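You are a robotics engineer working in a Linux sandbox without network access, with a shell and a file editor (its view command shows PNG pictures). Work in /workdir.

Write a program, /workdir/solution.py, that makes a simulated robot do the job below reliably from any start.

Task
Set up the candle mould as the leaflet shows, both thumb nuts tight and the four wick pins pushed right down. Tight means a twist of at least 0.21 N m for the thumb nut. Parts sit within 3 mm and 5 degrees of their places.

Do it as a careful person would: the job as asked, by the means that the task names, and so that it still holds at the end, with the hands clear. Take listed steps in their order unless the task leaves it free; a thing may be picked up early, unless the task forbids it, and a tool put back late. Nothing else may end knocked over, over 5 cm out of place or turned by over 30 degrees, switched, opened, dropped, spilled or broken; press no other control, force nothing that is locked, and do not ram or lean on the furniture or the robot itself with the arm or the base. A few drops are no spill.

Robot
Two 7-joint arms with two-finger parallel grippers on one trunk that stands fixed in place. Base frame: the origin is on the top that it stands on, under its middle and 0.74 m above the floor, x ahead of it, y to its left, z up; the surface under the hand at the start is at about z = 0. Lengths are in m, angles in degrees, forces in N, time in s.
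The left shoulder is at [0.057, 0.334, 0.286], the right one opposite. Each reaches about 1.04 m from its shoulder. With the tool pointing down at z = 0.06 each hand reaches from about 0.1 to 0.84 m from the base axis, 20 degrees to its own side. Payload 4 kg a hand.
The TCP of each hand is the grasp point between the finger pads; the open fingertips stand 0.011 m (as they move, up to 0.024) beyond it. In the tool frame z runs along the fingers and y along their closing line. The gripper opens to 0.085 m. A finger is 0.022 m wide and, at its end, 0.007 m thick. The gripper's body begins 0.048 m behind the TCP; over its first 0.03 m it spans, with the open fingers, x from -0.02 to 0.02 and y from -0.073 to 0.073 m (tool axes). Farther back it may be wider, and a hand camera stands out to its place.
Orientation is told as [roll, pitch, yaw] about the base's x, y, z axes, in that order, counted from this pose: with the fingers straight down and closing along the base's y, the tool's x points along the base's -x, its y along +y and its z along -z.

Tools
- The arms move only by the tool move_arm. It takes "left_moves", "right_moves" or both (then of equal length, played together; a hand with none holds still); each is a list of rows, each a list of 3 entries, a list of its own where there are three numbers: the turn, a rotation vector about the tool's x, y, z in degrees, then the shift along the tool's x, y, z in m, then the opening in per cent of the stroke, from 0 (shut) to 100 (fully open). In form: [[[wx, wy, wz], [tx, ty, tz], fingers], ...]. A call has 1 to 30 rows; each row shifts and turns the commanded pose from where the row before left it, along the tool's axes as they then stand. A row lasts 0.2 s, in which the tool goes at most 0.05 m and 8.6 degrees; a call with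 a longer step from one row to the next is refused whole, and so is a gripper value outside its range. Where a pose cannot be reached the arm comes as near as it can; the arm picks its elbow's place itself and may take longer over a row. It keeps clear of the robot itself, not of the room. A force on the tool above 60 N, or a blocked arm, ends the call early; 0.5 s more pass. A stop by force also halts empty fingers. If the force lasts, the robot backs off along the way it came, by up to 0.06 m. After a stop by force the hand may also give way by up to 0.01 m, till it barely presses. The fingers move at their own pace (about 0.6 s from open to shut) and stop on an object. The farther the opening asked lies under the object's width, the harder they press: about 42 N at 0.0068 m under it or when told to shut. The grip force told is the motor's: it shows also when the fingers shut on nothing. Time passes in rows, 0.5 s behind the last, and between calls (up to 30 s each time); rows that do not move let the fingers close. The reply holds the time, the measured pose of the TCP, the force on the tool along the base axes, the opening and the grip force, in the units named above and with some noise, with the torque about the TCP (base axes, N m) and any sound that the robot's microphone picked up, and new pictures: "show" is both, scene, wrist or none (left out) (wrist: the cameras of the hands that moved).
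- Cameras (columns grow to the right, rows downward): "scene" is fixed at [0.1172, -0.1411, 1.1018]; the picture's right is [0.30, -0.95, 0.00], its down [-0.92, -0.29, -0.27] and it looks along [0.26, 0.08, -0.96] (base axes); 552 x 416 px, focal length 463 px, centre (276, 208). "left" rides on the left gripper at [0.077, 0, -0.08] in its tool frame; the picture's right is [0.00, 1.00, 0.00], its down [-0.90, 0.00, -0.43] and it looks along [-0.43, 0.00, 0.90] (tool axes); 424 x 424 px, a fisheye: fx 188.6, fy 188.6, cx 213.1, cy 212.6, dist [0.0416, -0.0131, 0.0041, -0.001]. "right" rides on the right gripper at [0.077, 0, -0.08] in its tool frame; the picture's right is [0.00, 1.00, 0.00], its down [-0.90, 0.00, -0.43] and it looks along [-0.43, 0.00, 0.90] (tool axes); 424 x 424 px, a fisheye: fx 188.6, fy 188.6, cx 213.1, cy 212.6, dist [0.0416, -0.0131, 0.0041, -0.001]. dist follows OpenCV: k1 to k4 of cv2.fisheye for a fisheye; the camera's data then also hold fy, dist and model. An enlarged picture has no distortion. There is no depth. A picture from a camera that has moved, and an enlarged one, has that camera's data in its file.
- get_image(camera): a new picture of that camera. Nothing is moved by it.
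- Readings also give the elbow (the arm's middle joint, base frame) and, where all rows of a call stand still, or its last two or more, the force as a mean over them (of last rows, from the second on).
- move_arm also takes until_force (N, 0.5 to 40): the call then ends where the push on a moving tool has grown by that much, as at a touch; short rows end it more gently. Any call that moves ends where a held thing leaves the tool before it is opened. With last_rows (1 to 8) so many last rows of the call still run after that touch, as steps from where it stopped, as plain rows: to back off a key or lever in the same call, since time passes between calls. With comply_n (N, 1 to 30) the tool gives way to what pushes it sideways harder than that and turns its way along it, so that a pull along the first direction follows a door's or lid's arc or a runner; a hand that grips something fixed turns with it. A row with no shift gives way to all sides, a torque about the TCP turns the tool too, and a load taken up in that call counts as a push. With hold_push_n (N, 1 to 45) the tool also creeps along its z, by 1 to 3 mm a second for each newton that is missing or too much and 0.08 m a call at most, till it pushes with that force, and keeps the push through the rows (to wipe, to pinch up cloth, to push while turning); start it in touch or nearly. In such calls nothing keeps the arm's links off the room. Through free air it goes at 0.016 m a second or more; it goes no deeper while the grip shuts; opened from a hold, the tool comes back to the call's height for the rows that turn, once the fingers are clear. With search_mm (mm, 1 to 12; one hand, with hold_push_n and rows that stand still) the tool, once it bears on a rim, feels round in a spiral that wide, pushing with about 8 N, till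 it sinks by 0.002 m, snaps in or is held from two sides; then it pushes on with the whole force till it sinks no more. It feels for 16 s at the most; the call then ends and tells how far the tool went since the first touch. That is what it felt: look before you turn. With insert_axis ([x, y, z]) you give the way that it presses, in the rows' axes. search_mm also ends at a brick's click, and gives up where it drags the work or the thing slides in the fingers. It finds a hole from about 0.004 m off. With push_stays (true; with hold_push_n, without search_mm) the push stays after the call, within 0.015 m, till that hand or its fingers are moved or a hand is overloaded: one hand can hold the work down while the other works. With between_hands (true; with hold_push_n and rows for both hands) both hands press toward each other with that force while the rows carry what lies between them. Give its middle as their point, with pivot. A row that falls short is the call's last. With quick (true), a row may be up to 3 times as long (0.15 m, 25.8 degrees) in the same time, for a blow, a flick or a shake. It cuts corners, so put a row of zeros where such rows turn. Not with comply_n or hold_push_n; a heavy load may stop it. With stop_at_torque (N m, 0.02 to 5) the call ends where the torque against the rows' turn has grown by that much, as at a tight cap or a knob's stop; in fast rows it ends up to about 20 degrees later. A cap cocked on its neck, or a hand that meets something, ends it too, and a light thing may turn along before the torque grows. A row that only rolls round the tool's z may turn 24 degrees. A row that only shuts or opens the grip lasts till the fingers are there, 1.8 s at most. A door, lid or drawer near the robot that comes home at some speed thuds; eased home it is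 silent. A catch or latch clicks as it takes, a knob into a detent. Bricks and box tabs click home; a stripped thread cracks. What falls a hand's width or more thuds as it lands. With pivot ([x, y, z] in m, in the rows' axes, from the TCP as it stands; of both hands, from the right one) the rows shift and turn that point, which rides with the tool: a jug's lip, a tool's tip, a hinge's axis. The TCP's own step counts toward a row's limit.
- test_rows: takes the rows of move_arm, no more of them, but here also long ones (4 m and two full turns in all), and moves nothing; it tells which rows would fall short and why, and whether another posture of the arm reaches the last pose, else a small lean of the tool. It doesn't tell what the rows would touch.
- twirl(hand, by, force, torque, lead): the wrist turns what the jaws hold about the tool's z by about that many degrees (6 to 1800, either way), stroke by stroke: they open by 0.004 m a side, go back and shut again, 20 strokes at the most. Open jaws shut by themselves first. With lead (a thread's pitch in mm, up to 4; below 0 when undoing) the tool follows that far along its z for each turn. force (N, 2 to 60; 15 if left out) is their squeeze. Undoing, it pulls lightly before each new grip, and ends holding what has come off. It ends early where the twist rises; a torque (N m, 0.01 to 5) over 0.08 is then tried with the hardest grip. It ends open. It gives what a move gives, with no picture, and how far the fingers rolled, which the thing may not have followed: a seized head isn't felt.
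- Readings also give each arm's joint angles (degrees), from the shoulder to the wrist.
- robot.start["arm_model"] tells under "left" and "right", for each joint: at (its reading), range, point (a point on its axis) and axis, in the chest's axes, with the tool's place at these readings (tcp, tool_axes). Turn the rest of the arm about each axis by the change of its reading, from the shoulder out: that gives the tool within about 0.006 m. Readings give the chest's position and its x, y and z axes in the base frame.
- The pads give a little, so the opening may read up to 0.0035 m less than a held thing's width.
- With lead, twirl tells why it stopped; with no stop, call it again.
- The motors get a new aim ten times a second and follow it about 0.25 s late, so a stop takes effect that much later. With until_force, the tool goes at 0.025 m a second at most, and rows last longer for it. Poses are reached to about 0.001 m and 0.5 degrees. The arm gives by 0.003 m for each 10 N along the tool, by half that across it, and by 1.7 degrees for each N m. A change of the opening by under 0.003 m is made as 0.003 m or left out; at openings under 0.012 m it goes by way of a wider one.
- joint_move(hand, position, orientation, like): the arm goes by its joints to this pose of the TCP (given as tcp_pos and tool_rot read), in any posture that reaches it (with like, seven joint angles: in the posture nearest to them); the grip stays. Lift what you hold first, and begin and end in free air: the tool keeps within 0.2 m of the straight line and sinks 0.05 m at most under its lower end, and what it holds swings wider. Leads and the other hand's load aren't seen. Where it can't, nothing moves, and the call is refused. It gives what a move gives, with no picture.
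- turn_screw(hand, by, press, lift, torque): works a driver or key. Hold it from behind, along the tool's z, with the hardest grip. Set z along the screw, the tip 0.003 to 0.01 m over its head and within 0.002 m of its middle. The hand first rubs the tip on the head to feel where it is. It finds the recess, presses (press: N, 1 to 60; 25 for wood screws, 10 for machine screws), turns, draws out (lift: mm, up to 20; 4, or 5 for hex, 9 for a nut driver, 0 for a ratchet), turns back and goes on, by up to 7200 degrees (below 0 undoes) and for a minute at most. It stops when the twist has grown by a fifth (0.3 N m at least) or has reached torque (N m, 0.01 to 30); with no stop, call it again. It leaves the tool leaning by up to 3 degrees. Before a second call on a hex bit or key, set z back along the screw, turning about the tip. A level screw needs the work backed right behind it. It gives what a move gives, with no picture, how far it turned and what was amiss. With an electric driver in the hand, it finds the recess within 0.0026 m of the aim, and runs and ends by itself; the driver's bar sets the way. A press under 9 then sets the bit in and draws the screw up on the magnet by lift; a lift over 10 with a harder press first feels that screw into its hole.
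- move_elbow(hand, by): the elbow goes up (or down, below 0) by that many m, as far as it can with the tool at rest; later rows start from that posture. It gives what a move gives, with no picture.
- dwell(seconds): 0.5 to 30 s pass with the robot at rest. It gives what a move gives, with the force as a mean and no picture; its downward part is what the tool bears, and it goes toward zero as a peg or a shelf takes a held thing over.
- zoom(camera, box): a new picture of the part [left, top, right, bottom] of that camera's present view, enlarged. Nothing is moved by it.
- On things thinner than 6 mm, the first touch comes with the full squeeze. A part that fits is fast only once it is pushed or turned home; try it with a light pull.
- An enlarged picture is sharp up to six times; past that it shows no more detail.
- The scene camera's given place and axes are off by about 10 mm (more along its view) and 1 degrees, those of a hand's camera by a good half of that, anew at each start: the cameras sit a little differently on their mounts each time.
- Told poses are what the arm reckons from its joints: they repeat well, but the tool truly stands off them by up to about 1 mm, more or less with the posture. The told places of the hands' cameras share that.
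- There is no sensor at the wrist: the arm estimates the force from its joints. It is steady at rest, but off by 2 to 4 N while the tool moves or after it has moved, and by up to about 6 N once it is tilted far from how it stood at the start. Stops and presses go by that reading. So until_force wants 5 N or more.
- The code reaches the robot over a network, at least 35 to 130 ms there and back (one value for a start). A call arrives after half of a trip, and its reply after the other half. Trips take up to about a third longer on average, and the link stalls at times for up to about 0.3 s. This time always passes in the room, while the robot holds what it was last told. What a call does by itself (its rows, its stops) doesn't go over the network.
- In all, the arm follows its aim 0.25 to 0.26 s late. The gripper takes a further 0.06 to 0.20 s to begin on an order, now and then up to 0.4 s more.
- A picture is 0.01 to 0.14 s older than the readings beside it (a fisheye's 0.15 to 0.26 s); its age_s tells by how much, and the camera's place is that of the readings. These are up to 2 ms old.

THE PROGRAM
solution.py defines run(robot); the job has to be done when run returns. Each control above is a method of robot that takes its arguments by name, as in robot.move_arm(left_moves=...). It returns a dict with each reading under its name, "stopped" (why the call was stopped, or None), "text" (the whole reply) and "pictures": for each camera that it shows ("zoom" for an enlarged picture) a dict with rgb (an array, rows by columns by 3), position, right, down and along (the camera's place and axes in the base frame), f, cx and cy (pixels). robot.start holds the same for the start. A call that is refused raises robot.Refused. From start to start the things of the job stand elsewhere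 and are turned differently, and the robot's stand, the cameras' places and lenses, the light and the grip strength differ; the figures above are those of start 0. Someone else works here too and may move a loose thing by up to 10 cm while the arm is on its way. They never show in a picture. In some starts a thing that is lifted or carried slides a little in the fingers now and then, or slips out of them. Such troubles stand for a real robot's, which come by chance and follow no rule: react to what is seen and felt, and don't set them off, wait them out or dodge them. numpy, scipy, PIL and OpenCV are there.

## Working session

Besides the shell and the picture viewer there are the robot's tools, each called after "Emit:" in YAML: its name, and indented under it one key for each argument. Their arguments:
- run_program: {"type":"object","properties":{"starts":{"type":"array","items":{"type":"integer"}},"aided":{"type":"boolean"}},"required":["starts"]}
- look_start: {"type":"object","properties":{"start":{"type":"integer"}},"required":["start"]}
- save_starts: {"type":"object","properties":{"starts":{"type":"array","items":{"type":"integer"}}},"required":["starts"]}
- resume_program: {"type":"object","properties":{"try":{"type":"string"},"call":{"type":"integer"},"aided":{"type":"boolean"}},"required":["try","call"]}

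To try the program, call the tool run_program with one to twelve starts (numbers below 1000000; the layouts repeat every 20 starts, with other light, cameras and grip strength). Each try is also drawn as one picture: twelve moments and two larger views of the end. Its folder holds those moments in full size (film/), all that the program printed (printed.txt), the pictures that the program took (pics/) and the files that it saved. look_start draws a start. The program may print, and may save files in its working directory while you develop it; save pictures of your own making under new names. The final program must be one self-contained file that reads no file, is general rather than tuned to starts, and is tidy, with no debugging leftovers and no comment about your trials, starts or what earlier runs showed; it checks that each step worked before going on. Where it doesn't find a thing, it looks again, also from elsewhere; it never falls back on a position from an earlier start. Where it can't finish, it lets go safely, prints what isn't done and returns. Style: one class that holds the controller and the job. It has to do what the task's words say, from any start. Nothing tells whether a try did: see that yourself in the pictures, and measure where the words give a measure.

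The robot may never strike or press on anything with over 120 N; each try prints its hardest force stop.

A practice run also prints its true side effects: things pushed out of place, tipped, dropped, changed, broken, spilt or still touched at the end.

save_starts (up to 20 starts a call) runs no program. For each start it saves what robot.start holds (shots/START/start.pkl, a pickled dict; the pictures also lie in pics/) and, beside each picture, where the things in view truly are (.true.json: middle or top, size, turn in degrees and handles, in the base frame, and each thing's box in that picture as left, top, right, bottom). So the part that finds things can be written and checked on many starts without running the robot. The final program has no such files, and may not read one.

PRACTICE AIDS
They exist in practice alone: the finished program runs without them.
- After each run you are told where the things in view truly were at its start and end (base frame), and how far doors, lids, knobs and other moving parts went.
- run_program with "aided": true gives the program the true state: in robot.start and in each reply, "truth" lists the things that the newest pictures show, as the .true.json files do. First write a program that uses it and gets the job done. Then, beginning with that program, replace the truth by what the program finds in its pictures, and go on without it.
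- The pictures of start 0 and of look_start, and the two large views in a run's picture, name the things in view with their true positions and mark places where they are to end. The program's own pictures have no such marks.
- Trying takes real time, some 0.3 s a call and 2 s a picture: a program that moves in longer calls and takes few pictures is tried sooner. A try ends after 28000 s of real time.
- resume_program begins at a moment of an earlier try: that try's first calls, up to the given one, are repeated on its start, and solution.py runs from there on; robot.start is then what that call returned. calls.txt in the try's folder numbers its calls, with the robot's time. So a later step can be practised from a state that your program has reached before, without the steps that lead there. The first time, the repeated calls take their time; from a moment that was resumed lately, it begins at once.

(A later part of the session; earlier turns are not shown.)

Emit:
run_program:
  starts: [19,9,13,7]
  aided: true

```text
start 19: the program ran to its end; ended at 23 s after 34 calls; force stops 0; side effects: none; picture: runs/010_start19/film.png
truly, at the start (base frame, m): mould base middle [0.346, -0.078, 0.083], turned 141.0 degrees; silicone plug middle [0.197, -0.237, 0.013], turned 18.0 degrees; mould tube middle [0.106, -0.01, 0.045], turned 162.0 degrees; wick pin middle [0.589, -0.248, 0.084], turned -45.0 degrees; silicone plug middle [0.342, 0.249, 0.013], turned -27.0 degrees; mould tube middle [0.179, 0.08, 0.045], turned 34.0 degrees; wick pin middle [0.617, -0.276, 0.084], turned -45.0 degrees; silicone plug middle [0.161, -0.069, 0.013], turned 70.0 degrees; mould tube middle [0.21, 0.145, 0.045], turned 139.0 degrees; wick pin middle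 [0.644, -0.303, 0.084], turned -45.0 degrees; silicone plug middle [0.126, -0.139, 0.013], turned -43.0 degrees; mould tube middle [0.01, 0.101, 0.045], turned 39.0 degrees; wick pin middle [0.672, -0.331, 0.084], turned -45.0 degrees; pouring plate middle [0.3, -0.427, 0.007], turned -62.0 degrees; pin guide bar middle [0.442, -0.053, 0.017], turned -45.0 degrees; spacer middle [0.497, -0.261, 0.01], turned -179.0 degrees
truly, at the end (base frame, m): mould base middle [0.346, -0.078, 0.083], turned 141.0 degrees; silicone plug middle [0.197, -0.237, 0.013], turned 18.0 degrees; mould tube middle [0.106, -0.01, 0.045], turned 162.0 degrees; wick pin middle [0.589, -0.248, 0.084], turned -45.0 degrees; silicone plug middle [0.342, 0.249, 0.013], turned -27.0 degrees; mould tube middle [0.179, 0.08, 0.045], turned 34.0 degrees; wick pin middle [0.617, -0.276, 0.084], turned -45.0 degrees; silicone plug middle [0.161, -0.069, 0.013], turned 70.0 degrees; mould tube middle [0.21, 0.145, 0.045], turned 139.0 degrees; wick pin middle [0.644, -0.303, 0.084], turned -45.0 degrees; silicone plug middle [0.126, -0.139, 0.013], turned -43.0 degrees; mould tube middle [0.01, 0.101, 0.045], turned 39.0 degrees; wick pin middle [0.672, -0.331, 0.084], turned -45.0 degrees; pouring plate middle [0.3, -0.427, 0.007], turned -62.0 degrees; pin guide bar middle [0.442, -0.053, 0.017], turned -45.0 degrees; spacer middle [0.497, -0.261, 0.01], turned -179.0 degrees
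      #1 t2/2 move_ l  [0.2488, 0.1903, 0.4198] [-0.2, -10.0, -0.1] F[-1.1, -0.9, -1.5] w85.1 g0.0 
      #2 t4/4 move_ r  [0.2496, -0.1896, 0.4199] [0.2, -10.3, -0.1] F[2.1, 0.0, -0.4] w85.1 g0.1 
      #3 t7/7 joint l  [0.2499, 0.1901, 0.4196] [-0.2, -10.0, -0.1] F[-0.7, 0.0, -0.1] w85.1 g0.2 
      #5 t12/14 joint r  [0.2499, -0.1904, 0.4198] [0.1, -9.9, -0.1] F[-0.4, -1.0, 1.4] w85.1 g0.1 
      #9 t16/26 move_ l  [0.2497, 0.1904, 0.4198] [0.0, -10.1, -0.1] F[-0.3, -0.2, -0.6] w51.2 g0.1 
      #13 t19/31 move_ l  [0.2497, 0.1904, 0.4198] [0.0, -10.1, -0.1] F[-0.3, -0.2, -0.7] w85.1 g0.1 
      #16 t20/34 move_ r  [0.2499, -0.1904, 0.4199] [0.2, -9.9, -0.1] F[-0.4, -1.0, 1.4] w51.2 g0.2 
      #20 t23/39 move_ r  [0.2499, -0.1904, 0.4199] [0.2, -9.9, -0.1] F[-0.4, -1.1, 1.4] w85.1 g0.1 
Traceback (most recent call last):
  File "solution.py", line 759, in run
    s.swing(arm,W@shift(-.06,.40*arm.side,.42)@spin(45*arm.side)@DOWN); tiles('far',arm)
    ~~~~~~~^^^^^^^^^^^^^^^^^^^^^^^^^^^^^^^^^^^^^^^^^^^^^^^^^^^^^^^^^^^
  File "solution.py", line 620, in swing
    raise RuntimeError(f'a pose is out of reach of the {arm.name} arm')
RuntimeError: a pose is out of reach of the right arm

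start 9: the program ran to its end; ended at 43 s after 43 calls; force stops 0; side effects: none; picture: runs/010_start9/film.png
truly, at the start (base frame, m): mould base middle [0.365, 0.34, 0.083], turned -89.0 degrees; silicone plug middle [0.17, 0.42, 0.013], turned 154.0 degrees; mould tube middle [0.22, 0.501, 0.045], turned -88.0 degrees; wick pin middle [0.441, 0.108, 0.084], turned -90.0 degrees; silicone plug middle [0.329, 0.578, 0.013], turned -82.0 degrees; mould tube middle [0.385, 0.706, 0.045], turned -80.0 degrees; wick pin middle [0.441, 0.069, 0.084], turned -90.0 degrees; silicone plug middle [0.44, 0.631, 0.013], turned 6.0 degrees; mould tube middle [0.209, 0.64, 0.045], turned -42.0 degrees; wick pin middle [0.441, 0.03, 0.084], turned -90.0 degrees; silicone plug middle [0.413, 0.544, 0.013], turned -74.0 degrees; mould tube middle [0.566, 0.649, 0.045], turned -166.0 degrees; wick pin middle [0.441, -0.009, 0.084], turned -90.0 degrees; pouring plate middle [0.076, 0.569, 0.007], turned 84.0 degrees; pin guide bar middle [0.474, 0.349, 0.017], turned -89.0 degrees; spacer middle [0.292, 0.016, 0.01], turned -124.0 degrees
truly, at the end (base frame, m): mould base middle [0.365, 0.34, 0.083], turned -89.0 degrees; silicone plug middle [0.17, 0.42, 0.013], turned 154.0 degrees; mould tube middle [0.22, 0.501, 0.045], turned -88.0 degrees; wick pin middle [0.441, 0.108, 0.084], turned -90.0 degrees; silicone plug middle [0.329, 0.578, 0.013], turned -82.0 degrees; mould tube middle [0.385, 0.706, 0.045], turned -80.0 degrees; wick pin middle [0.441, 0.069, 0.084], turned -90.0 degrees; silicone plug middle [0.44, 0.631, 0.013], turned 6.0 degrees; mould tube middle [0.209, 0.64, 0.045], turned -42.0 degrees; wick pin middle [0.441,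 0.03, 0.084], turned -90.0 degrees; silicone plug middle [0.413, 0.544, 0.013], turned -74.0 degrees; mould tube middle [0.566, 0.649, 0.045], turned -166.0 degrees; wick pin middle [0.441, -0.009, 0.084], turned -90.0 degrees; pouring plate middle [0.076, 0.569, 0.007], turned 84.0 degrees; pin guide bar middle [0.474, 0.349, 0.017], turned -89.0 degrees; spacer middle [0.292, 0.016, 0.01], turned -124.0 degrees
      #1 t4/4 move_ l  [0.2508, 0.1903, 0.42] [0.2, -9.9, 0.0] F[0.2, -0.6, 1.1] w85.3 g0.0 
      #2 t6/6 move_ r  [0.2498, -0.19, 0.4195] [0.0, -10.0, 0.1] F[0.1, -0.4, 0.2] w85.3 g0.1 
      #3 t23/20 joint l  [0.2504, 0.1902, 0.4198] [0.0, -9.9, 0.1] F[-0.7, -0.2, 0.8] w85.3 g0.0 
      #5 t26/22 joint r  [0.2498, -0.1898, 0.4196] [0.0, -10.0, 0.1] F[-0.5, -0.7, 0.9] w85.3 g0.3 
      #9 t30/34 move_ l  [0.2504, 0.1902, 0.4199] [0.0, -9.9, 0.1] F[-0.8, -0.2, 0.9] w51.2 g0.2 
      #13 t33/38 move_ l  [0.2504, 0.1902, 0.4198] [0.0, -9.9, 0.1] F[-0.7, -0.2, 1.0] w85.3 g0.0 
      #16 t35/41 move_ r  [0.2498, -0.1899, 0.4196] [0.0, -10.0, 0.1] F[-0.5, -0.7, 0.9] w51.2 g0.2 
      #20 t38/45 move_ r  [0.2498, -0.1899, 0.4196] [0.0, -10.0, 0.1] F[-0.4, -0.7, 0.9] w85.3 g0.1 
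      #21 t41/48 joint r  [0.4139, -0.0512, 0.4198] [0.0, 0.1, -45.1] F[-0.1, -0.5, 1.2] w85.3 g0.0 
Traceback (most recent call last):
  File "solution.py", line 759, in run
    s.swing(arm,W@shift(-.06,.40*arm.side,.42)@spin(45*arm.side)@DOWN); tiles('far',arm)
    ~~~~~~~^^^^^^^^^^^^^^^^^^^^^^^^^^^^^^^^^^^^^^^^^^^^^^^^^^^^^^^^^^^
  File "solution.py", line 620, in swing
    raise RuntimeError(f'a pose is out of reach of the {arm.name} arm')
RuntimeError: a pose is out of reach of the left arm

start 13: the program ran to its end; ended at 90 s after 68 calls; force stops 0; side effects: none; picture: runs/010_start13/film.png
truly, at the start (base frame, m): mould base middle [0.392, 0.076, 0.083], turned -92.0 degrees; silicone plug middle [0.17, 0.105, 0.013], turned 102.0 degrees; mould tube middle [0.378, 0.389, 0.045], turned 7.0 degrees; wick pin middle [0.441, -0.192, 0.084], turned -90.0 degrees; silicone plug middle [0.182, 0.35, 0.013], turned -161.0 degrees; mould tube middle [0.532, 0.417, 0.045], turned 14.0 degrees; wick pin middle [0.441, -0.231, 0.084], turned -90.0 degrees; silicone plug middle [0.305, 0.463, 0.013], turned 166.0 degrees; mould tube middle [0.268, 0.334, 0.045], turned 105.0 degrees; wick pin middle [0.441, -0.27, 0.084], turned -90.0 degrees; silicone plug middle [0.345, 0.316, 0.013], turned -99.0 degrees; mould tube middle [0.45, 0.455, 0.045], turned 122.0 degrees; wick pin middle [0.441, -0.309, 0.084], turned -90.0 degrees; pouring plate middle [0.255, 0.05, 0.019], turned -90.0 degrees; pin guide bar middle [0.469, 0.053, 0.017], turned -91.0 degrees; spacer middle [0.342, -0.336, 0.01], turned -42.0 degrees
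truly, at the end (base frame, m): mould base middle [0.392, 0.076, 0.083], turned -92.0 degrees; silicone plug middle [0.17, 0.105, 0.013], turned 102.0 degrees; mould tube middle [0.378, 0.389, 0.045], turned 7.0 degrees; wick pin middle [0.441, -0.192, 0.084], turned -90.0 degrees; silicone plug middle [0.182, 0.35, 0.013], turned -161.0 degrees; mould tube middle [0.532, 0.417, 0.045], turned 14.0 degrees; wick pin middle [0.441, -0.231, 0.084], turned -90.0 degrees; silicone plug middle [0.305, 0.463, 0.013], turned 166.0 degrees; mould tube middle [0.268, 0.334, 0.045], turned 105.0 degrees; silicone plug middle [0.345, 0.316, 0.013], turned -99.0 degrees; mould tube middle [0.45, 0.455, 0.045], turned 122.0 degrees; pouring plate middle [0.255, 0.05, 0.019], turned -90.0 degrees; pin guide bar middle [0.469, 0.053, 0.017], turned -91.0 degrees; spacer middle [0.342, -0.336, 0.01], turned -42.0 degrees; spacer middle [0.194, 0.0, 0.01], turned 89.0 degrees; thumb nut middle [0.364, -0.16, 0.008], turned -71.0 degrees
      #1 t2/2 move_ l  [0.2496, 0.1904, 0.4194] [0.0, -10.2, -0.1] F[0.1, 0.7, 0.1] w85.1 g0.1 
      #2 t4/4 move_ r  [0.2496, -0.1903, 0.42] [0.1, -9.9, 0.2] F[0.1, -0.2, -0.6] w85.1 g0.1 
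      #3 t7/7 joint l  [0.2497, 0.1898, 0.4199] [0.1, -10.2, 0.0] F[-2.5, -0.9, 0.4] w85.1 g0.0 
      #5 t10/10 joint r  [0.2502, -0.1899, 0.4199] [0.1, -9.8, 0.2] F[0.1, -1.9, 0.4] w85.1 g0.0 
      #9 t15/22 move_ l  [0.2496, 0.1899, 0.42] [0.1, -10.2, 0.0] F[-2.5, -0.9, 0.3] w51.2 g0.0 
      #13 t18/26 move_ l  [0.2496, 0.1899, 0.4199] [0.1, -10.2, 0.0] F[-2.5, -0.9, 0.3] w85.1 g0.0 
      #16 t19/29 move_ r  [0.2503, -0.1899, 0.4201] [0.0, -9.8, 0.2] F[0.2, -1.8, 0.4] w51.2 g0.0 
      #20 t22/33 move_ r  [0.2503, -0.1899, 0.4201] [0.0, -9.8, 0.2] F[0.1, -1.9, 0.4] w85.1 g0.0 
      #21 t25/36 joint r  [0.4088, -0.3471, 0.4198] [0.2, -0.1, -44.8] F[-0.5, -0.3, 1.4] w85.1 g0.1 
      #23 t31/45 joint l  [0.409, 0.4538, 0.4205] [0.0, -0.1, 44.9] F[0.3, -0.9, -0.1] w85.1 g0.0 
      #25 t38/54 joint r  [0.0621, -0.5952, 0.42] [0.1, 0.2, -180.0] F[-1.5, -0.9, 0.8] w85.1 g0.1 
      #27 t45/59 joint l  [0.3916, 0.0755, 0.26] [-0.1, -0.2, 89.7] F[0.2, -0.9, 0.0] w85.1 g0.1 
      #30 t56/66 joint l  [0.3915, 0.0759, 0.26] [0.1, -0.1, -90.2] F[-0.3, 0.1, -1.0] w85.1 g0.0 
      #33 t69/75 joint l  [0.0649, 0.5874, 0.4203] [-0.2, 0.1, -179.8] F[1.4, 0.0, -0.7] w85.1 g0.1 
      #35 t77/80 joint r  [0.3923, 0.0764, 0.2604] [-0.1, -0.2, -89.8] F[0.6, -0.9, -0.5] w85.1 g0.1 
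      #38 t88/88 joint r  [0.3921, 0.076, 0.2601] [-0.1, 0.0, 90.1] F[-0.1, -0.7, -0.3] w85.1 g0.1

start 7: the program ran to its end; ended at 85 s after 68 calls; force stops 0; side effects: none; picture: runs/010_start7/film.png
truly, at the start (base frame, m): mould base middle [0.384, -0.069, 0.083], turned -83.0 degrees; silicone plug middle [0.521, 0.29, 0.013], turned -116.0 degrees; mould tube middle [0.265, 0.091, 0.045], turned 17.0 degrees; wick pin middle [0.441, -0.292, 0.084], turned -90.0 degrees; silicone plug middle [0.299, 0.363, 0.013], turned -23.0 degrees; mould tube middle [0.596, 0.237, 0.045], turned 93.0 degrees; wick pin middle [0.441, -0.331, 0.084], turned -90.0 degrees; silicone plug middle [0.14, 0.206, 0.013], turned -90.0 degrees; mould tube middle [0.328, 0.283, 0.045], turned 152.0 degrees; wick pin middle [0.441, -0.37, 0.084], turned -90.0 degrees; silicone plug middle [0.417, 0.146, 0.013], turned -120.0 degrees; mould tube middle [0.357, 0.215, 0.045], turned -179.0 degrees; wick pin middle [0.441, -0.409, 0.084], turned -90.0 degrees; pouring plate middle [0.243, -0.124, 0.018], turned 104.0 degrees; pin guide bar middle [0.475, -0.05, 0.017], turned -90.0 degrees; spacer middle [0.512, -0.097, 0.01], turned 84.0 degrees
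truly, at the end (base frame, m): mould base middle [0.384, -0.069, 0.083], turned -83.0 degrees; silicone plug middle [0.521, 0.29, 0.013], turned -116.0 degrees; mould tube middle [0.265, 0.091, 0.045], turned 17.0 degrees; wick pin middle [0.441, -0.292, 0.084], turned -90.0 degrees; silicone plug middle [0.299, 0.363, 0.013], turned -23.0 degrees; mould tube middle [0.596, 0.237, 0.045], turned 93.0 degrees; wick pin middle [0.441, -0.331, 0.084], turned -90.0 degrees; silicone plug middle [0.14, 0.206, 0.013], turned -90.0 degrees; mould tube middle [0.328, 0.283, 0.045], turned 152.0 degrees; wick pin middle [0.441, -0.37, 0.084], turned -90.0 degrees; silicone plug middle [0.417, 0.146, 0.013], turned -120.0 degrees; mould tube middle [0.357, 0.215, 0.045], turned -179.0 degrees; wick pin middle [0.441, -0.409, 0.084], turned -90.0 degrees; pouring plate middle [0.243, -0.124, 0.018], turned 104.0 degrees; pin guide bar middle [0.475, -0.05, 0.017], turned -90.0 degrees; spacer middle [0.512, -0.097, 0.01], turned 84.0 degrees
      #1 t2/2 move_ l  [0.2492, 0.1903, 0.4199] [-0.3, -10.1, -0.2] F[-0.7, 0.0, -0.8] w85.3 g0.0 
      #2 t4/4 move_ r  [0.2495, -0.1903, 0.4196] [-0.1, -10.2, -0.2] F[0.4, -0.3, 0.4] w85.3 g0.1 
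      #3 t6/6 joint l  [0.2502, 0.1906, 0.4201] [-0.2, -9.9, -0.2] F[-1.2, 1.5, 0.2] w85.3 g0.0 
      #5 t11/10 joint r  [0.2498, -0.1894, 0.4201] [0.3, -10.0, -0.2] F[-0.8, -2.3, 1.1] w85.3 g0.1 
      #9 t14/21 move_ l  [0.2502, 0.1906, 0.42] [-0.2, -9.9, 0.3] F[-1.1, 2.1, 0.4] w51.2 g0.0 
      #13 t17/25 move_ l  [0.2501, 0.1906, 0.42] [-0.2, -9.9, 0.3] F[-1.0, 2.0, 0.3] w85.3 g0.1 
      #16 t18/27 move_ r  [0.2498, -0.1894, 0.4201] [-0.2, -10.0, -0.1] F[-0.9, -2.6, 1.8] w51.2 g0.1 
      #20 t21/32 move_ r  [0.2498, -0.1894, 0.4201] [-0.2, -10.0, -0.1] F[-0.9, -2.6, 1.8] w85.3 g0.0 
      #21 t24/35 joint r  [0.4152, -0.4503, 0.4198] [0.2, 0.1, -45.0] F[0.8, -0.3, 3.0] w85.3 g0.0 
      #23 t29/43 joint l  [0.4153, 0.3498, 0.4195] [0.0, -0.1, 45.0] F[-0.4, 1.0, -0.6] w85.3 g0.0 
      #25 t35/52 joint r  [0.0573, -0.5945, 0.4201] [0.1, 0.0, -179.9] F[1.3, -1.9, 2.5] w85.3 g0.0 
      #27 t42/58 joint l  [0.3843, -0.0689, 0.2597] [0.1, -0.1, 89.9] F[0.2, 1.5, 0.4] w85.3 g0.0 
      #30 t52/66 joint l  [0.3835, -0.0691, 0.2599] [0.1, -0.1, -90.0] F[-2.0, 0.0, 0.0] w85.3 g0.1 
      #33 t66/76 joint l  [0.0614, 0.5951, 0.4196] [0.1, -0.1, 180.0] F[0.6, 0.8, 0.4] w85.3 g0.1 
      #35 t73/81 joint r  [0.3836, -0.0692, 0.2596] [0.2, 0.2, -90.1] F[0.4, -1.8, 1.9] w85.3 g0.0 
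      #38 t84/89 joint r  [0.3839, -0.0688, 0.2597] [-0.1, -0.1, 90.2] F[-0.6, -1.0, 1.3] w85.3 g0.0
```

```bash
cd /workdir; for d in runs/010*; do echo $d; tail -1 $d/printed.txt | cut -c1-60; grep -c "fail\|Trace" $d/printed.txt; done
```

```text
runs/010_start13
      #38 t88/88 joint r  [0.3921, 0.076, 0.2601] [-0.1, 0.0
0
runs/010_start19
RuntimeError: a pose is out of reach of the right arm
1
runs/010_start7
      #38 t84/89 joint r  [0.3839, -0.0688, 0.2597] [-0.1, -
0
runs/010_start9
RuntimeError: a pose is out of reach of the left arm
1
```

```bash
cd /workdir && wc -l src/*.py dev/*.py && cat src/a_vision.py
```

```text
  388 src/a_vision.py
  303 src/c_control.py
   91 src/d_explore.py
   35 dev/ba.py
   74 dev/ctl0.py
   36 dev/ex1.py
   22 dev/ex2.py
   42 dev/ex3.py
   65 dev/lib0.py
   13 dev/mont.py
   20 dev/t1.py
   51 dev/t2.py
   29 dev/t3.py
   34 dev/tail.py
  150 dev/vis.py
 1353 total
"""Sets up the candle mould: plugs, tubes, plate, spacers, bar, thumb nuts, wick pins.

Parts are found in the hand cameras' pictures and measured by fitting their edges.
Every move is planned against a height map of the table. Poses are 4 x 4 matrices
in metres; the shapes of the parts and of the hand are given in millimetres.
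"""
from types import SimpleNamespace as Bag

import cv2
import numpy as np
from numpy.linalg import inv, norm
from scipy.spatial import cKDTree
from scipy.spatial.transform import Rotation

MM = 0.001
DEG = np.pi / 180


# ---------------------------------------------------------------- geometry

def turn(vector):
    return Rotation.from_rotvec(vector).as_matrix()


def twist(rotation):
    return Rotation.from_matrix(rotation[:3, :3]).as_rotvec()


def frame(rotation=np.eye(3), place=(0, 0, 0)):
    pose = np.eye(4)
    pose[:3, :3], pose[:3, 3] = rotation, place
    return pose


def shift(x=0.0, y=0.0, z=0.0):
    return frame(place=(x, y, z))


def spin(yaw=0.0, tilt=0.0, roll=0.0):
    return frame(Rotation.from_euler('xyz', [roll, tilt, yaw], degrees=True).as_matrix())


def apply(pose, points):
    return np.asarray(points) @ pose[:3, :3].T + pose[:3, 3]


def unit(vectors):
    return vectors / (norm(vectors, axis=-1, keepdims=True) + 1e-12)


def lean(pose):
    """Angle between the pose's z axis and the vertical, in degrees."""
    return np.arccos(np.clip(pose[2, 2], -1, 1)) / DEG


def apart(one, other):
    """Level distance between two poses."""
    return norm(one[:2, 3] - other[:2, 3])


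def at_height(pose, z):
    return shift(z=z - pose[2, 3]) @ pose


DOWN = frame(np.diag([-1.0, 1.0, -1.0]))


# ------------------------------------------------------------------ shapes

def segment(start, end):
    """Points along a straight edge, each with the edge's direction."""
    start, end = np.array(start, float), np.array(end, float)
    count = max(2, int(norm(end - start) / 1.5))
    points = start + np.outer((np.arange(count) + 0.5) / count, end - start)
    return np.hstack([points, np.tile(unit(end - start), (count, 1))])


def circle(x, z, radius):
    angle = np.linspace(0, 2 * np.pi, int(20 + 4 * radius), endpoint=False)
    cos, sin = np.cos(angle), np.sin(angle)
    return np.column_stack([x + radius * cos, radius * sin, z + 0 * cos, -sin, cos, 0 * cos])


def shape(box=None, lathe=None, holes=(), lines=()):
    """A box or a turned body (rows of height and radius) with turned holes along x."""
    form = Bag(lathe=None, holes=[(x, np.array(rows, float)) for x, rows in holes])
    edges = [segment(*line) for line in lines]
    edges += [circle(x, z, r) for x, rows in holes for z, r in rows]
    if lathe:
        form.lathe = np.array(lathe, float)
        edges += [circle(0, z, r) for z, r in lathe]
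        box = (2 * form.lathe[:, 1].max(),) * 2 + (lathe[-1][0],)
    elif box:
        ring = [(x * box[0] / 2, y * box[1] / 2) for x, y in ((-1, -1), (1, -1), (1, 1), (-1, 1))]
        for here, before in zip(ring, ring[-1:] + ring):
            edges += [segment(here + (z,), before + (z,)) for z in (0, box[2])]
            edges.append(segment(here + (0,), here + (box[2],)))
    form.size = np.array(box or (0, 0, 0), float)
    form.bounds = form.size * [[-0.5, -0.5, 0], [0.5, 0.5, 1]]
    form.edges = edges
    return form


def corners(form, pose):
    box = np.stack(np.meshgrid(*form.bounds.T), -1).reshape(-1, 3)
    return apply(pose, box * MM)


def solid(form, points):
    """Tells which points, all within the shape's bounds, lie in its material."""
    x, y, z = np.moveaxis(points, -1, 0)
    full = (z > 0.05) & (z < form.size[2] - 0.05)
    if form.lathe is not None:
        full &= np.hypot(x, y) < np.interp(z, *form.lathe.T) - 0.1
    for middle, rows in form.holes:
        full &= (np.hypot(x - middle, y) > np.interp(z, *rows.T) + 0.1) | (z < rows[0, 0])
    return full


def pierce(bounds, pose, points, eye):
    """Where the rays from the points to the eye enter and leave each box."""
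    back = inv(pose)
    start = apply(back, points) / MM
    ray = apply(back, eye) / MM - start
    reach, ray = norm(ray, axis=1), unit(ray) + 1e-9
    steps = (bounds[..., None, :] - start) / ray
    near = np.maximum(steps.min(-3).max(-1), 0.4)
    far = np.minimum(steps.max(-3).min(-1), reach)
    return start, ray, near, far


def hides(form, pose, points, eye):
    start, ray, near, far = pierce(form.bounds, pose, points, eye)
    hit = far > near
    steps = near[hit, None] + np.outer((far - near)[hit], np.linspace(0, 1, 32) ** 1.5)
    hit[hit] = solid(form, start[hit, None] + ray[hit, None] * steps[..., None]).any(1)
    return hit


def silhouette(form, eye):
    """The side lines of a turned body as seen from the eye (in the shape's frame)."""
    lines = []
    rows = [] if form.lathe is None else form.lathe
    for (z0, radius), (z1, next_radius) in zip(rows, rows[1:]):
        if radius == next_radius and norm(eye[:2]) > 1.05 * radius:
            for side in (-1, 1):
                angle = np.arctan2(eye[1], eye[0]) + side * np.arccos(radius / norm(eye[:2]))
                x, y = radius * np.cos(angle), radius * np.sin(angle)
                lines.append(segment((x, y, z0), (x, y, z1)))
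    return lines


CELLS = (-90, -30, 30, 90)
RODS = (-137.5, 137.5)
SHAPES = {
    'base': shape((320, 85, 20), holes=[(x, [(12, 20.5), (18, 20.5), (20, 22.4)]) for x in CELLS]),
    'rod': shape(lathe=[(0, 4), (145.3, 4), (146.5, 2.9)]),
    'plug': shape(lathe=[(0, 20), (14, 20), (14.01, 16.5), (20, 16.5), (26, 14.1)],
                  holes=[(0, [(13, 1.8), (26, 12.1)])]),
    'tube': shape(lathe=[(0, 20), (90, 20)], holes=[(0, [(0, 17), (89.2, 17)])]),
    'plate': shape((305, 54, 13), holes=[(x, [(7.7, 15.8), (13, 20.9)]) for x in CELLS]
                   + [(x, [(11, 4.4), (13, 6.35)]) for x in RODS]),
    'spacer': shape(lathe=[(0, 10), (20, 10)], holes=[(0, [(19, 4.5), (20, 5.5)])]),
    'bar': shape((305, 20, 10), holes=[(x, [(6.5, 1.9), (10, 5.25)]) for x in CELLS]
                 + [(x, [(8, 4.5), (10, 6.5)]) for x in RODS]),
    'nut': shape(lathe=[(0, 15), (12, 15)], holes=[(0, [(0, 4.2), (12, 4.2)])]),
    'pin': shape(lathe=[(0, 1.5), (136, 1.5), (136.01, 6.9), (154.5, 6.9)]),
}


# ---------------------------------------------------------------- the hand

CAMERA = frame(np.array([[0, -0.9022, -0.4312], [1, 0, 0], [0, -0.4312, 0.9022]]), (0.077, 0, -0.08))


def fingertip(width):
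    """How far the fingertips stand beyond the TCP at this opening (mm)."""
    return np.sqrt(57.5 ** 2 - (width / 2 - 5.6) ** 2) - 33


def finger_pads(width):
    """The edges of the finger pads that the hand's own camera sees."""
    end = fingertip(width) + 0.4
    root = end - 37.4
    lines = []
    for side in (-1, 1):
        face, seam, back = (side * (width / 2 + depth) for depth in (0.05, 1.6, 6.68))
        lines += [((11, y, root + 1), (11, y, end - 6)) for y in (face, seam, back)]
        lines += [((-11, face, root + 1), (-11, face, end - 6)), ((11, seam, root), (11, back, root)),
                  ((10, face, root), (-10, face, root)), ((5, face, end), (-5, face, end))]
    return shape(lines=lines)


def finger_boxes(width):
    """Boxes round the fingers, their links and the front of the gripper's body."""
    end, half = fingertip(width), width / 2
    rows = [(11, half, half + 7, end - 38, end), (11.5, half + 7, half + 13, end - 38, end - 6)]
    levels = np.linspace(end - 38, -66, 5)
    outer = np.linspace(half + 32, 62 + width / 7, 5)
    inner = np.linspace(half, 0, 5)
    rows += [(19.5, inner[k + 1], outer[k + 1], levels[k + 1], levels[k]) for k in range(4)]
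    rows += [(19.5, 0, outer[-1], -95, -66), (20, 0, 38, -80, -48)]
    return np.array([[[-x, min(side * a, side * b), z0], [x, max(side * a, side * b), z1]]
                     for x, a, b, z0, z1 in rows for side in (-1, 1)])


def hand_points(width):
    """Points on the hand's outside, in metres in the tool frame."""
    others = [[[-55, -19, -120], [-30, 19, -79]], [[30, -20, -125], [99, 20, -79]],
              [[-45, -46, -165], [80, 46, -138]]]
    points = []
    for low, high in list(finger_boxes(width)) + others:
        axes = [np.linspace(a, b, int((b - a) / 5) + 2) for a, b in zip(low, high)]
        grid = np.stack(np.meshgrid(*axes), -1).reshape(-1, 3)
        points.append(grid[((grid == low) | (grid == high)).any(1)])
    for z in np.arange(-80, -360, -8):
        radius = np.interp(-z, [80, 100, 165, 170, 280, 300], [30, 38, 38, 46, 46, 52])
        points += [circle(0, z, r)[::4, :3] for r in (radius, radius - 6)]
    return np.vstack(points) * MM


# ------------------------------------------------------------------ vision

def make_view(picture, fix):
    """A picture with its corrected camera pose and its colour gradients."""
    axes = np.column_stack([picture['right'], picture['down'], picture['along']])
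    left, _, right = np.linalg.svd(axes)
    told = frame(left @ right, picture['position'])
    smooth = cv2.GaussianBlur(picture['rgb'].astype(np.float32), (0, 0), 1.0)
    gx = cv2.Sobel(smooth, cv2.CV_32F, 1, 0, scale=1 / 8)
    gy = cv2.Sobel(smooth, cv2.CV_32F, 0, 1, scale=1 / 8)
    noise = max(0.25, float(np.median(np.sqrt((gx ** 2 + gy ** 2).sum(2)))))
    return Bag(told=told, pose=told @ fix, f=picture['f'], dist=None, rgb=smooth, gx=gx, gy=gy,
               centre=np.array([picture['cx'], picture['cy']]) - 0.5, noise=noise)


def project(view, points):
    ray = (points - view.pose[:3, 3]) @ view.pose[:3, :3]
    if view.dist is None:
        return view.centre + view.f * ray[..., :2] / np.maximum(ray[..., 2:], 1e-4)
    angle = np.arctan2(norm(ray[..., :2], axis=-1), ray[..., 2])
    radius = view.f * angle * np.polyval([*view.dist[::-1], 1], angle ** 2)
    return view.centre + unit(ray[..., :2]) * radius[..., None]


def sample(image, pixels):
    flat = pixels.reshape(-1, 2).astype(np.float32)
    table = np.pad(flat, ((0, 512 - len(flat) % 512), (0, 0))).reshape(-1, 512, 2)
    values = cv2.remap(image, table, None, cv2.INTER_LINEAR).reshape((-1,) + image.shape[2:])
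    return values[:len(flat)].reshape(pixels.shape[:-1] + image.shape[2:])


def in_sight(view, points, screens=()):
    """Tells which points lie in the picture and are hidden by neither hand nor screens."""
    eye, pixels = view.pose[:3, 3], project(view, points)
    seen = ((pixels > 3) & (pixels < np.array(view.rgb.shape[1::-1]) - 4)).all(1)
    if view.boxes is not None:
        _, _, near, far = pierce(view.boxes, view.tool, points[seen], eye)
        seen[seen] = (far < near).all(0)
    for form, pose in screens:
        seen[seen] = ~hides(form, pose, points[seen], eye)
    return seen


def sight(view, parts, pivot, screens=()):
    """The edge points that the parts should show in the view; a fit moves them about pivot."""
    eye, rows = view.pose[:3, 3], []
    for form, pose in parts:
        for edge in form.edges + silhouette(form, apply(inv(pose), eye) / MM):
            rows.append(np.column_stack([apply(pose, edge[:, :3] * MM), edge[:, 3:] @ pose[:3, :3].T,
                                         np.full(len(edge), len(rows))]))
    rows = np.vstack(rows)
    cells = np.column_stack([project(view, rows[:, :3]) // 4, rows[:, 6]])
    rows = rows[np.unique(cells, axis=0, return_index=True)[1]]
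    rows = rows[abs((unit(eye - rows[:, :3]) * rows[:, 3:6]).sum(1)) < 0.98]
    rows = rows[in_sight(view, rows[:, :3], [*parts, *screens])]
    back = inv(pivot)
    found = Bag(view=view, pivot=pivot, points=apply(back, rows[:, :3]), along=rows[:, 3:6] @ back[:3, :3].T)
    if len(rows) > 8:
        pixels, normal, _ = edge_pixels(found, np.eye(4))
        near = cKDTree(pixels).query(pixels, 8)[1]
        gap = abs(((pixels[near] - pixels[:, None]) * normal[:, None]).sum(2))
        parallel = abs((normal[near] * normal[:, None]).sum(2)) > 0.9
        close = norm(pixels[near] - pixels[:, None], axis=2) < 8
        clear = ~(close & parallel & (gap < 3) & (rows[near, 6] != rows[:, None, 6])).any(1)
        found.points, found.along = found.points[clear], found.along[clear]
    return found


def edge_pixels(seen, change):
    """Pixels, edge normals and the pixels' derivatives by a further shift and turn."""
    pose = seen.pivot @ change
    points = apply(pose, seen.points)
    pixels = project(seen.view, points)
    by_shift = np.stack([(project(seen.view, points + 1e-5 * axis) - pixels) / 1e-5
                         for axis in pose[:3, :3].T], -1)
    along = unit(np.einsum('nij,nj->ni', by_shift, seen.along))
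    slope = np.concatenate([by_shift, np.cross(seen.points[:, None], by_shift)], -1)
    return pixels, along[:, ::-1] * [-1, 1], slope


def find_edges(view, pixels, normal, reach):
    """Offset along each normal to the likeliest edge within reach, and its weight."""
    half = int(np.ceil(reach)) + 1
    steps = np.arange(-half, half + 1.0)
    along = normal[:, ::-1] * [1, -1]
    probes = (pixels[:, None, None] + steps[:, None, None] * normal[:, None, None]
              + np.array([[-1.5], [0], [1.5]]) * along[:, None, None])
    gx, gy = sample(view.gx, probes).mean(2), sample(view.gy, probes).mean(2)
    across, lengthwise = (norm(gx * way[:, None, :1] + gy * way[:, None, 1:], axis=2)
                          for way in (normal, along))
    before, here, after = across[:, :-2], across[:, 1:-1], across[:, 2:]
    peak = (here >= before) & (here > after) & (here > 1.6 * view.noise) & (here > 2 * lengthwise[:, 1:-1])
    best = (peak * np.sqrt(here) * np.exp(-2 * (steps[1:-1] / half) ** 2)).argmax(1)
    before, here, after, peak = (a[np.arange(len(best)), best] for a in (before, here, after, peak))
    fine = np.clip(0.5 * (before - after) / (before - 2 * here + after - 1e-9), -0.5, 0.5)
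    return steps[1:-1][best] + fine, peak * here ** 2 / (here ** 2 + (3 * view.noise) ** 2)


def edge_field(view, blur):
    """The picture's edge directions as double-angle vectors of length 0 to 1."""
    xx, yy, xy = ((a * b).sum(2) for a, b in ((view.gx, view.gx), (view.gy, view.gy), (view.gx, view.gy)))
    energy = xx + yy + (3 * view.noise) ** 2
    return cv2.GaussianBlur(np.dstack([(xx - yy) / energy, 2 * xy / energy]), (0, 0), blur)


def search(sights, spans, steps):
    """Tries a grid of shifts and turns; returns the one whose edges agree best."""
    axes = [np.arange(-round(span / step), round(span / step) + 1) * step for span, step in zip(spans, steps)]
    grid = np.stack(np.meshgrid(*axes), -1).reshape(-1, 6).astype(np.float32)
    score = -1e-3 * norm(grid / steps, axis=1)
    for seen in sights:
        if len(seen.points):
            pixels, normal, slope = (a[::len(a) // 160 + 1] for a in edge_pixels(seen, np.eye(4)))
            blur = max(0.5, 0.5 * np.median(abs(slope[..., :3]).max((1, 2))) * steps[0])
            probes = pixels + (grid @ slope.reshape(-1, 6).T).reshape(len(grid), -1, 2)
            doubled = np.column_stack([normal[:, 0] ** 2 - normal[:, 1] ** 2, 2 * normal.prod(1)])
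            score += sample(edge_field(seen.view, blur), probes).reshape(len(grid), -1) @ doubled.ravel()
    best = grid[score.argmax()]
    return frame(turn(best[3:]), best[:3])


def fit(sights, sigmas, offset=np.eye(4), reaches=(1.5, 1.0, 0.6, 0.4)):
    """Robust fit of the edges. The pivot already lies by offset from where it was expected."""
    sights = [seen for seen in sights if len(seen.points)]
    change, prior = np.eye(4), np.asarray(sigmas, float) ** -2
    if not sights:
        return Bag(change=change, match=0.0, count=0)
    for reach in reaches:
        rows = []
        for seen in sights:
            pixels, normal, slope = edge_pixels(seen, change)
            span = max(2.0, reach * MM * np.median(norm(slope[..., :3], axis=2)))
            rows.append(np.column_stack([np.einsum('ni,nij->nj', normal, slope),
                                         *find_edges(seen.view, pixels, normal, span),
                                         np.full(len(pixels), span / 4)]))
        rows = np.vstack(rows)
        slope, (gap, weight, scale) = rows[:, :6], rows[:, 6:].T
        moved = np.concatenate([(offset @ change)[:3, 3], twist(offset @ change)])
        step = np.zeros(6)
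        for widen in (3, 2, 1, 1, 1, 1):
            trust = weight / (1 + ((gap - slope @ step) / (scale * widen)) ** 2) / 4
            step = np.linalg.solve(slope.T @ (slope * trust[:, None]) + np.diag(prior),
                                   slope.T @ (trust * gap) - prior * moved)
        change = change @ frame(turn(step[3:]), step[:3])
    good = (weight > 0) & (abs(gap - slope @ step) < 2 * scale)
    return Bag(change=change, match=good.mean(), count=int(good.sum()))


def measure(views, parts, pivot, sigmas, spans=None, screens=()):
    """Where the rigid group of parts, given in the pivot's frame, really is.

    sigmas and spans hold three shifts in mm and three turns in degrees along the pivot's axes.
    """
    units = np.repeat([MM, DEG], 3)

    def sights(pose):
        return [sight(view, [(form, pose @ place) for form, place in parts], pose, screens) for view in views]

    offset = np.eye(4)
    if spans is not None:
        size = max(norm(place[:3, 3]) / MM + form.size.max() / 2 for form, place in parts)
        step = max(1.0, max(spans[:3]) / 14)
        steps = np.array([step, step, 2 * step] + [step / max(size, 20) / DEG] * 3)
        offset = search(sights(pivot), np.array(spans) * units, steps * units)
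    result = fit(sights(pivot @ offset), np.array(sigmas) * units, offset)
    result.pose = pivot @ offset @ result.change
    return result
```

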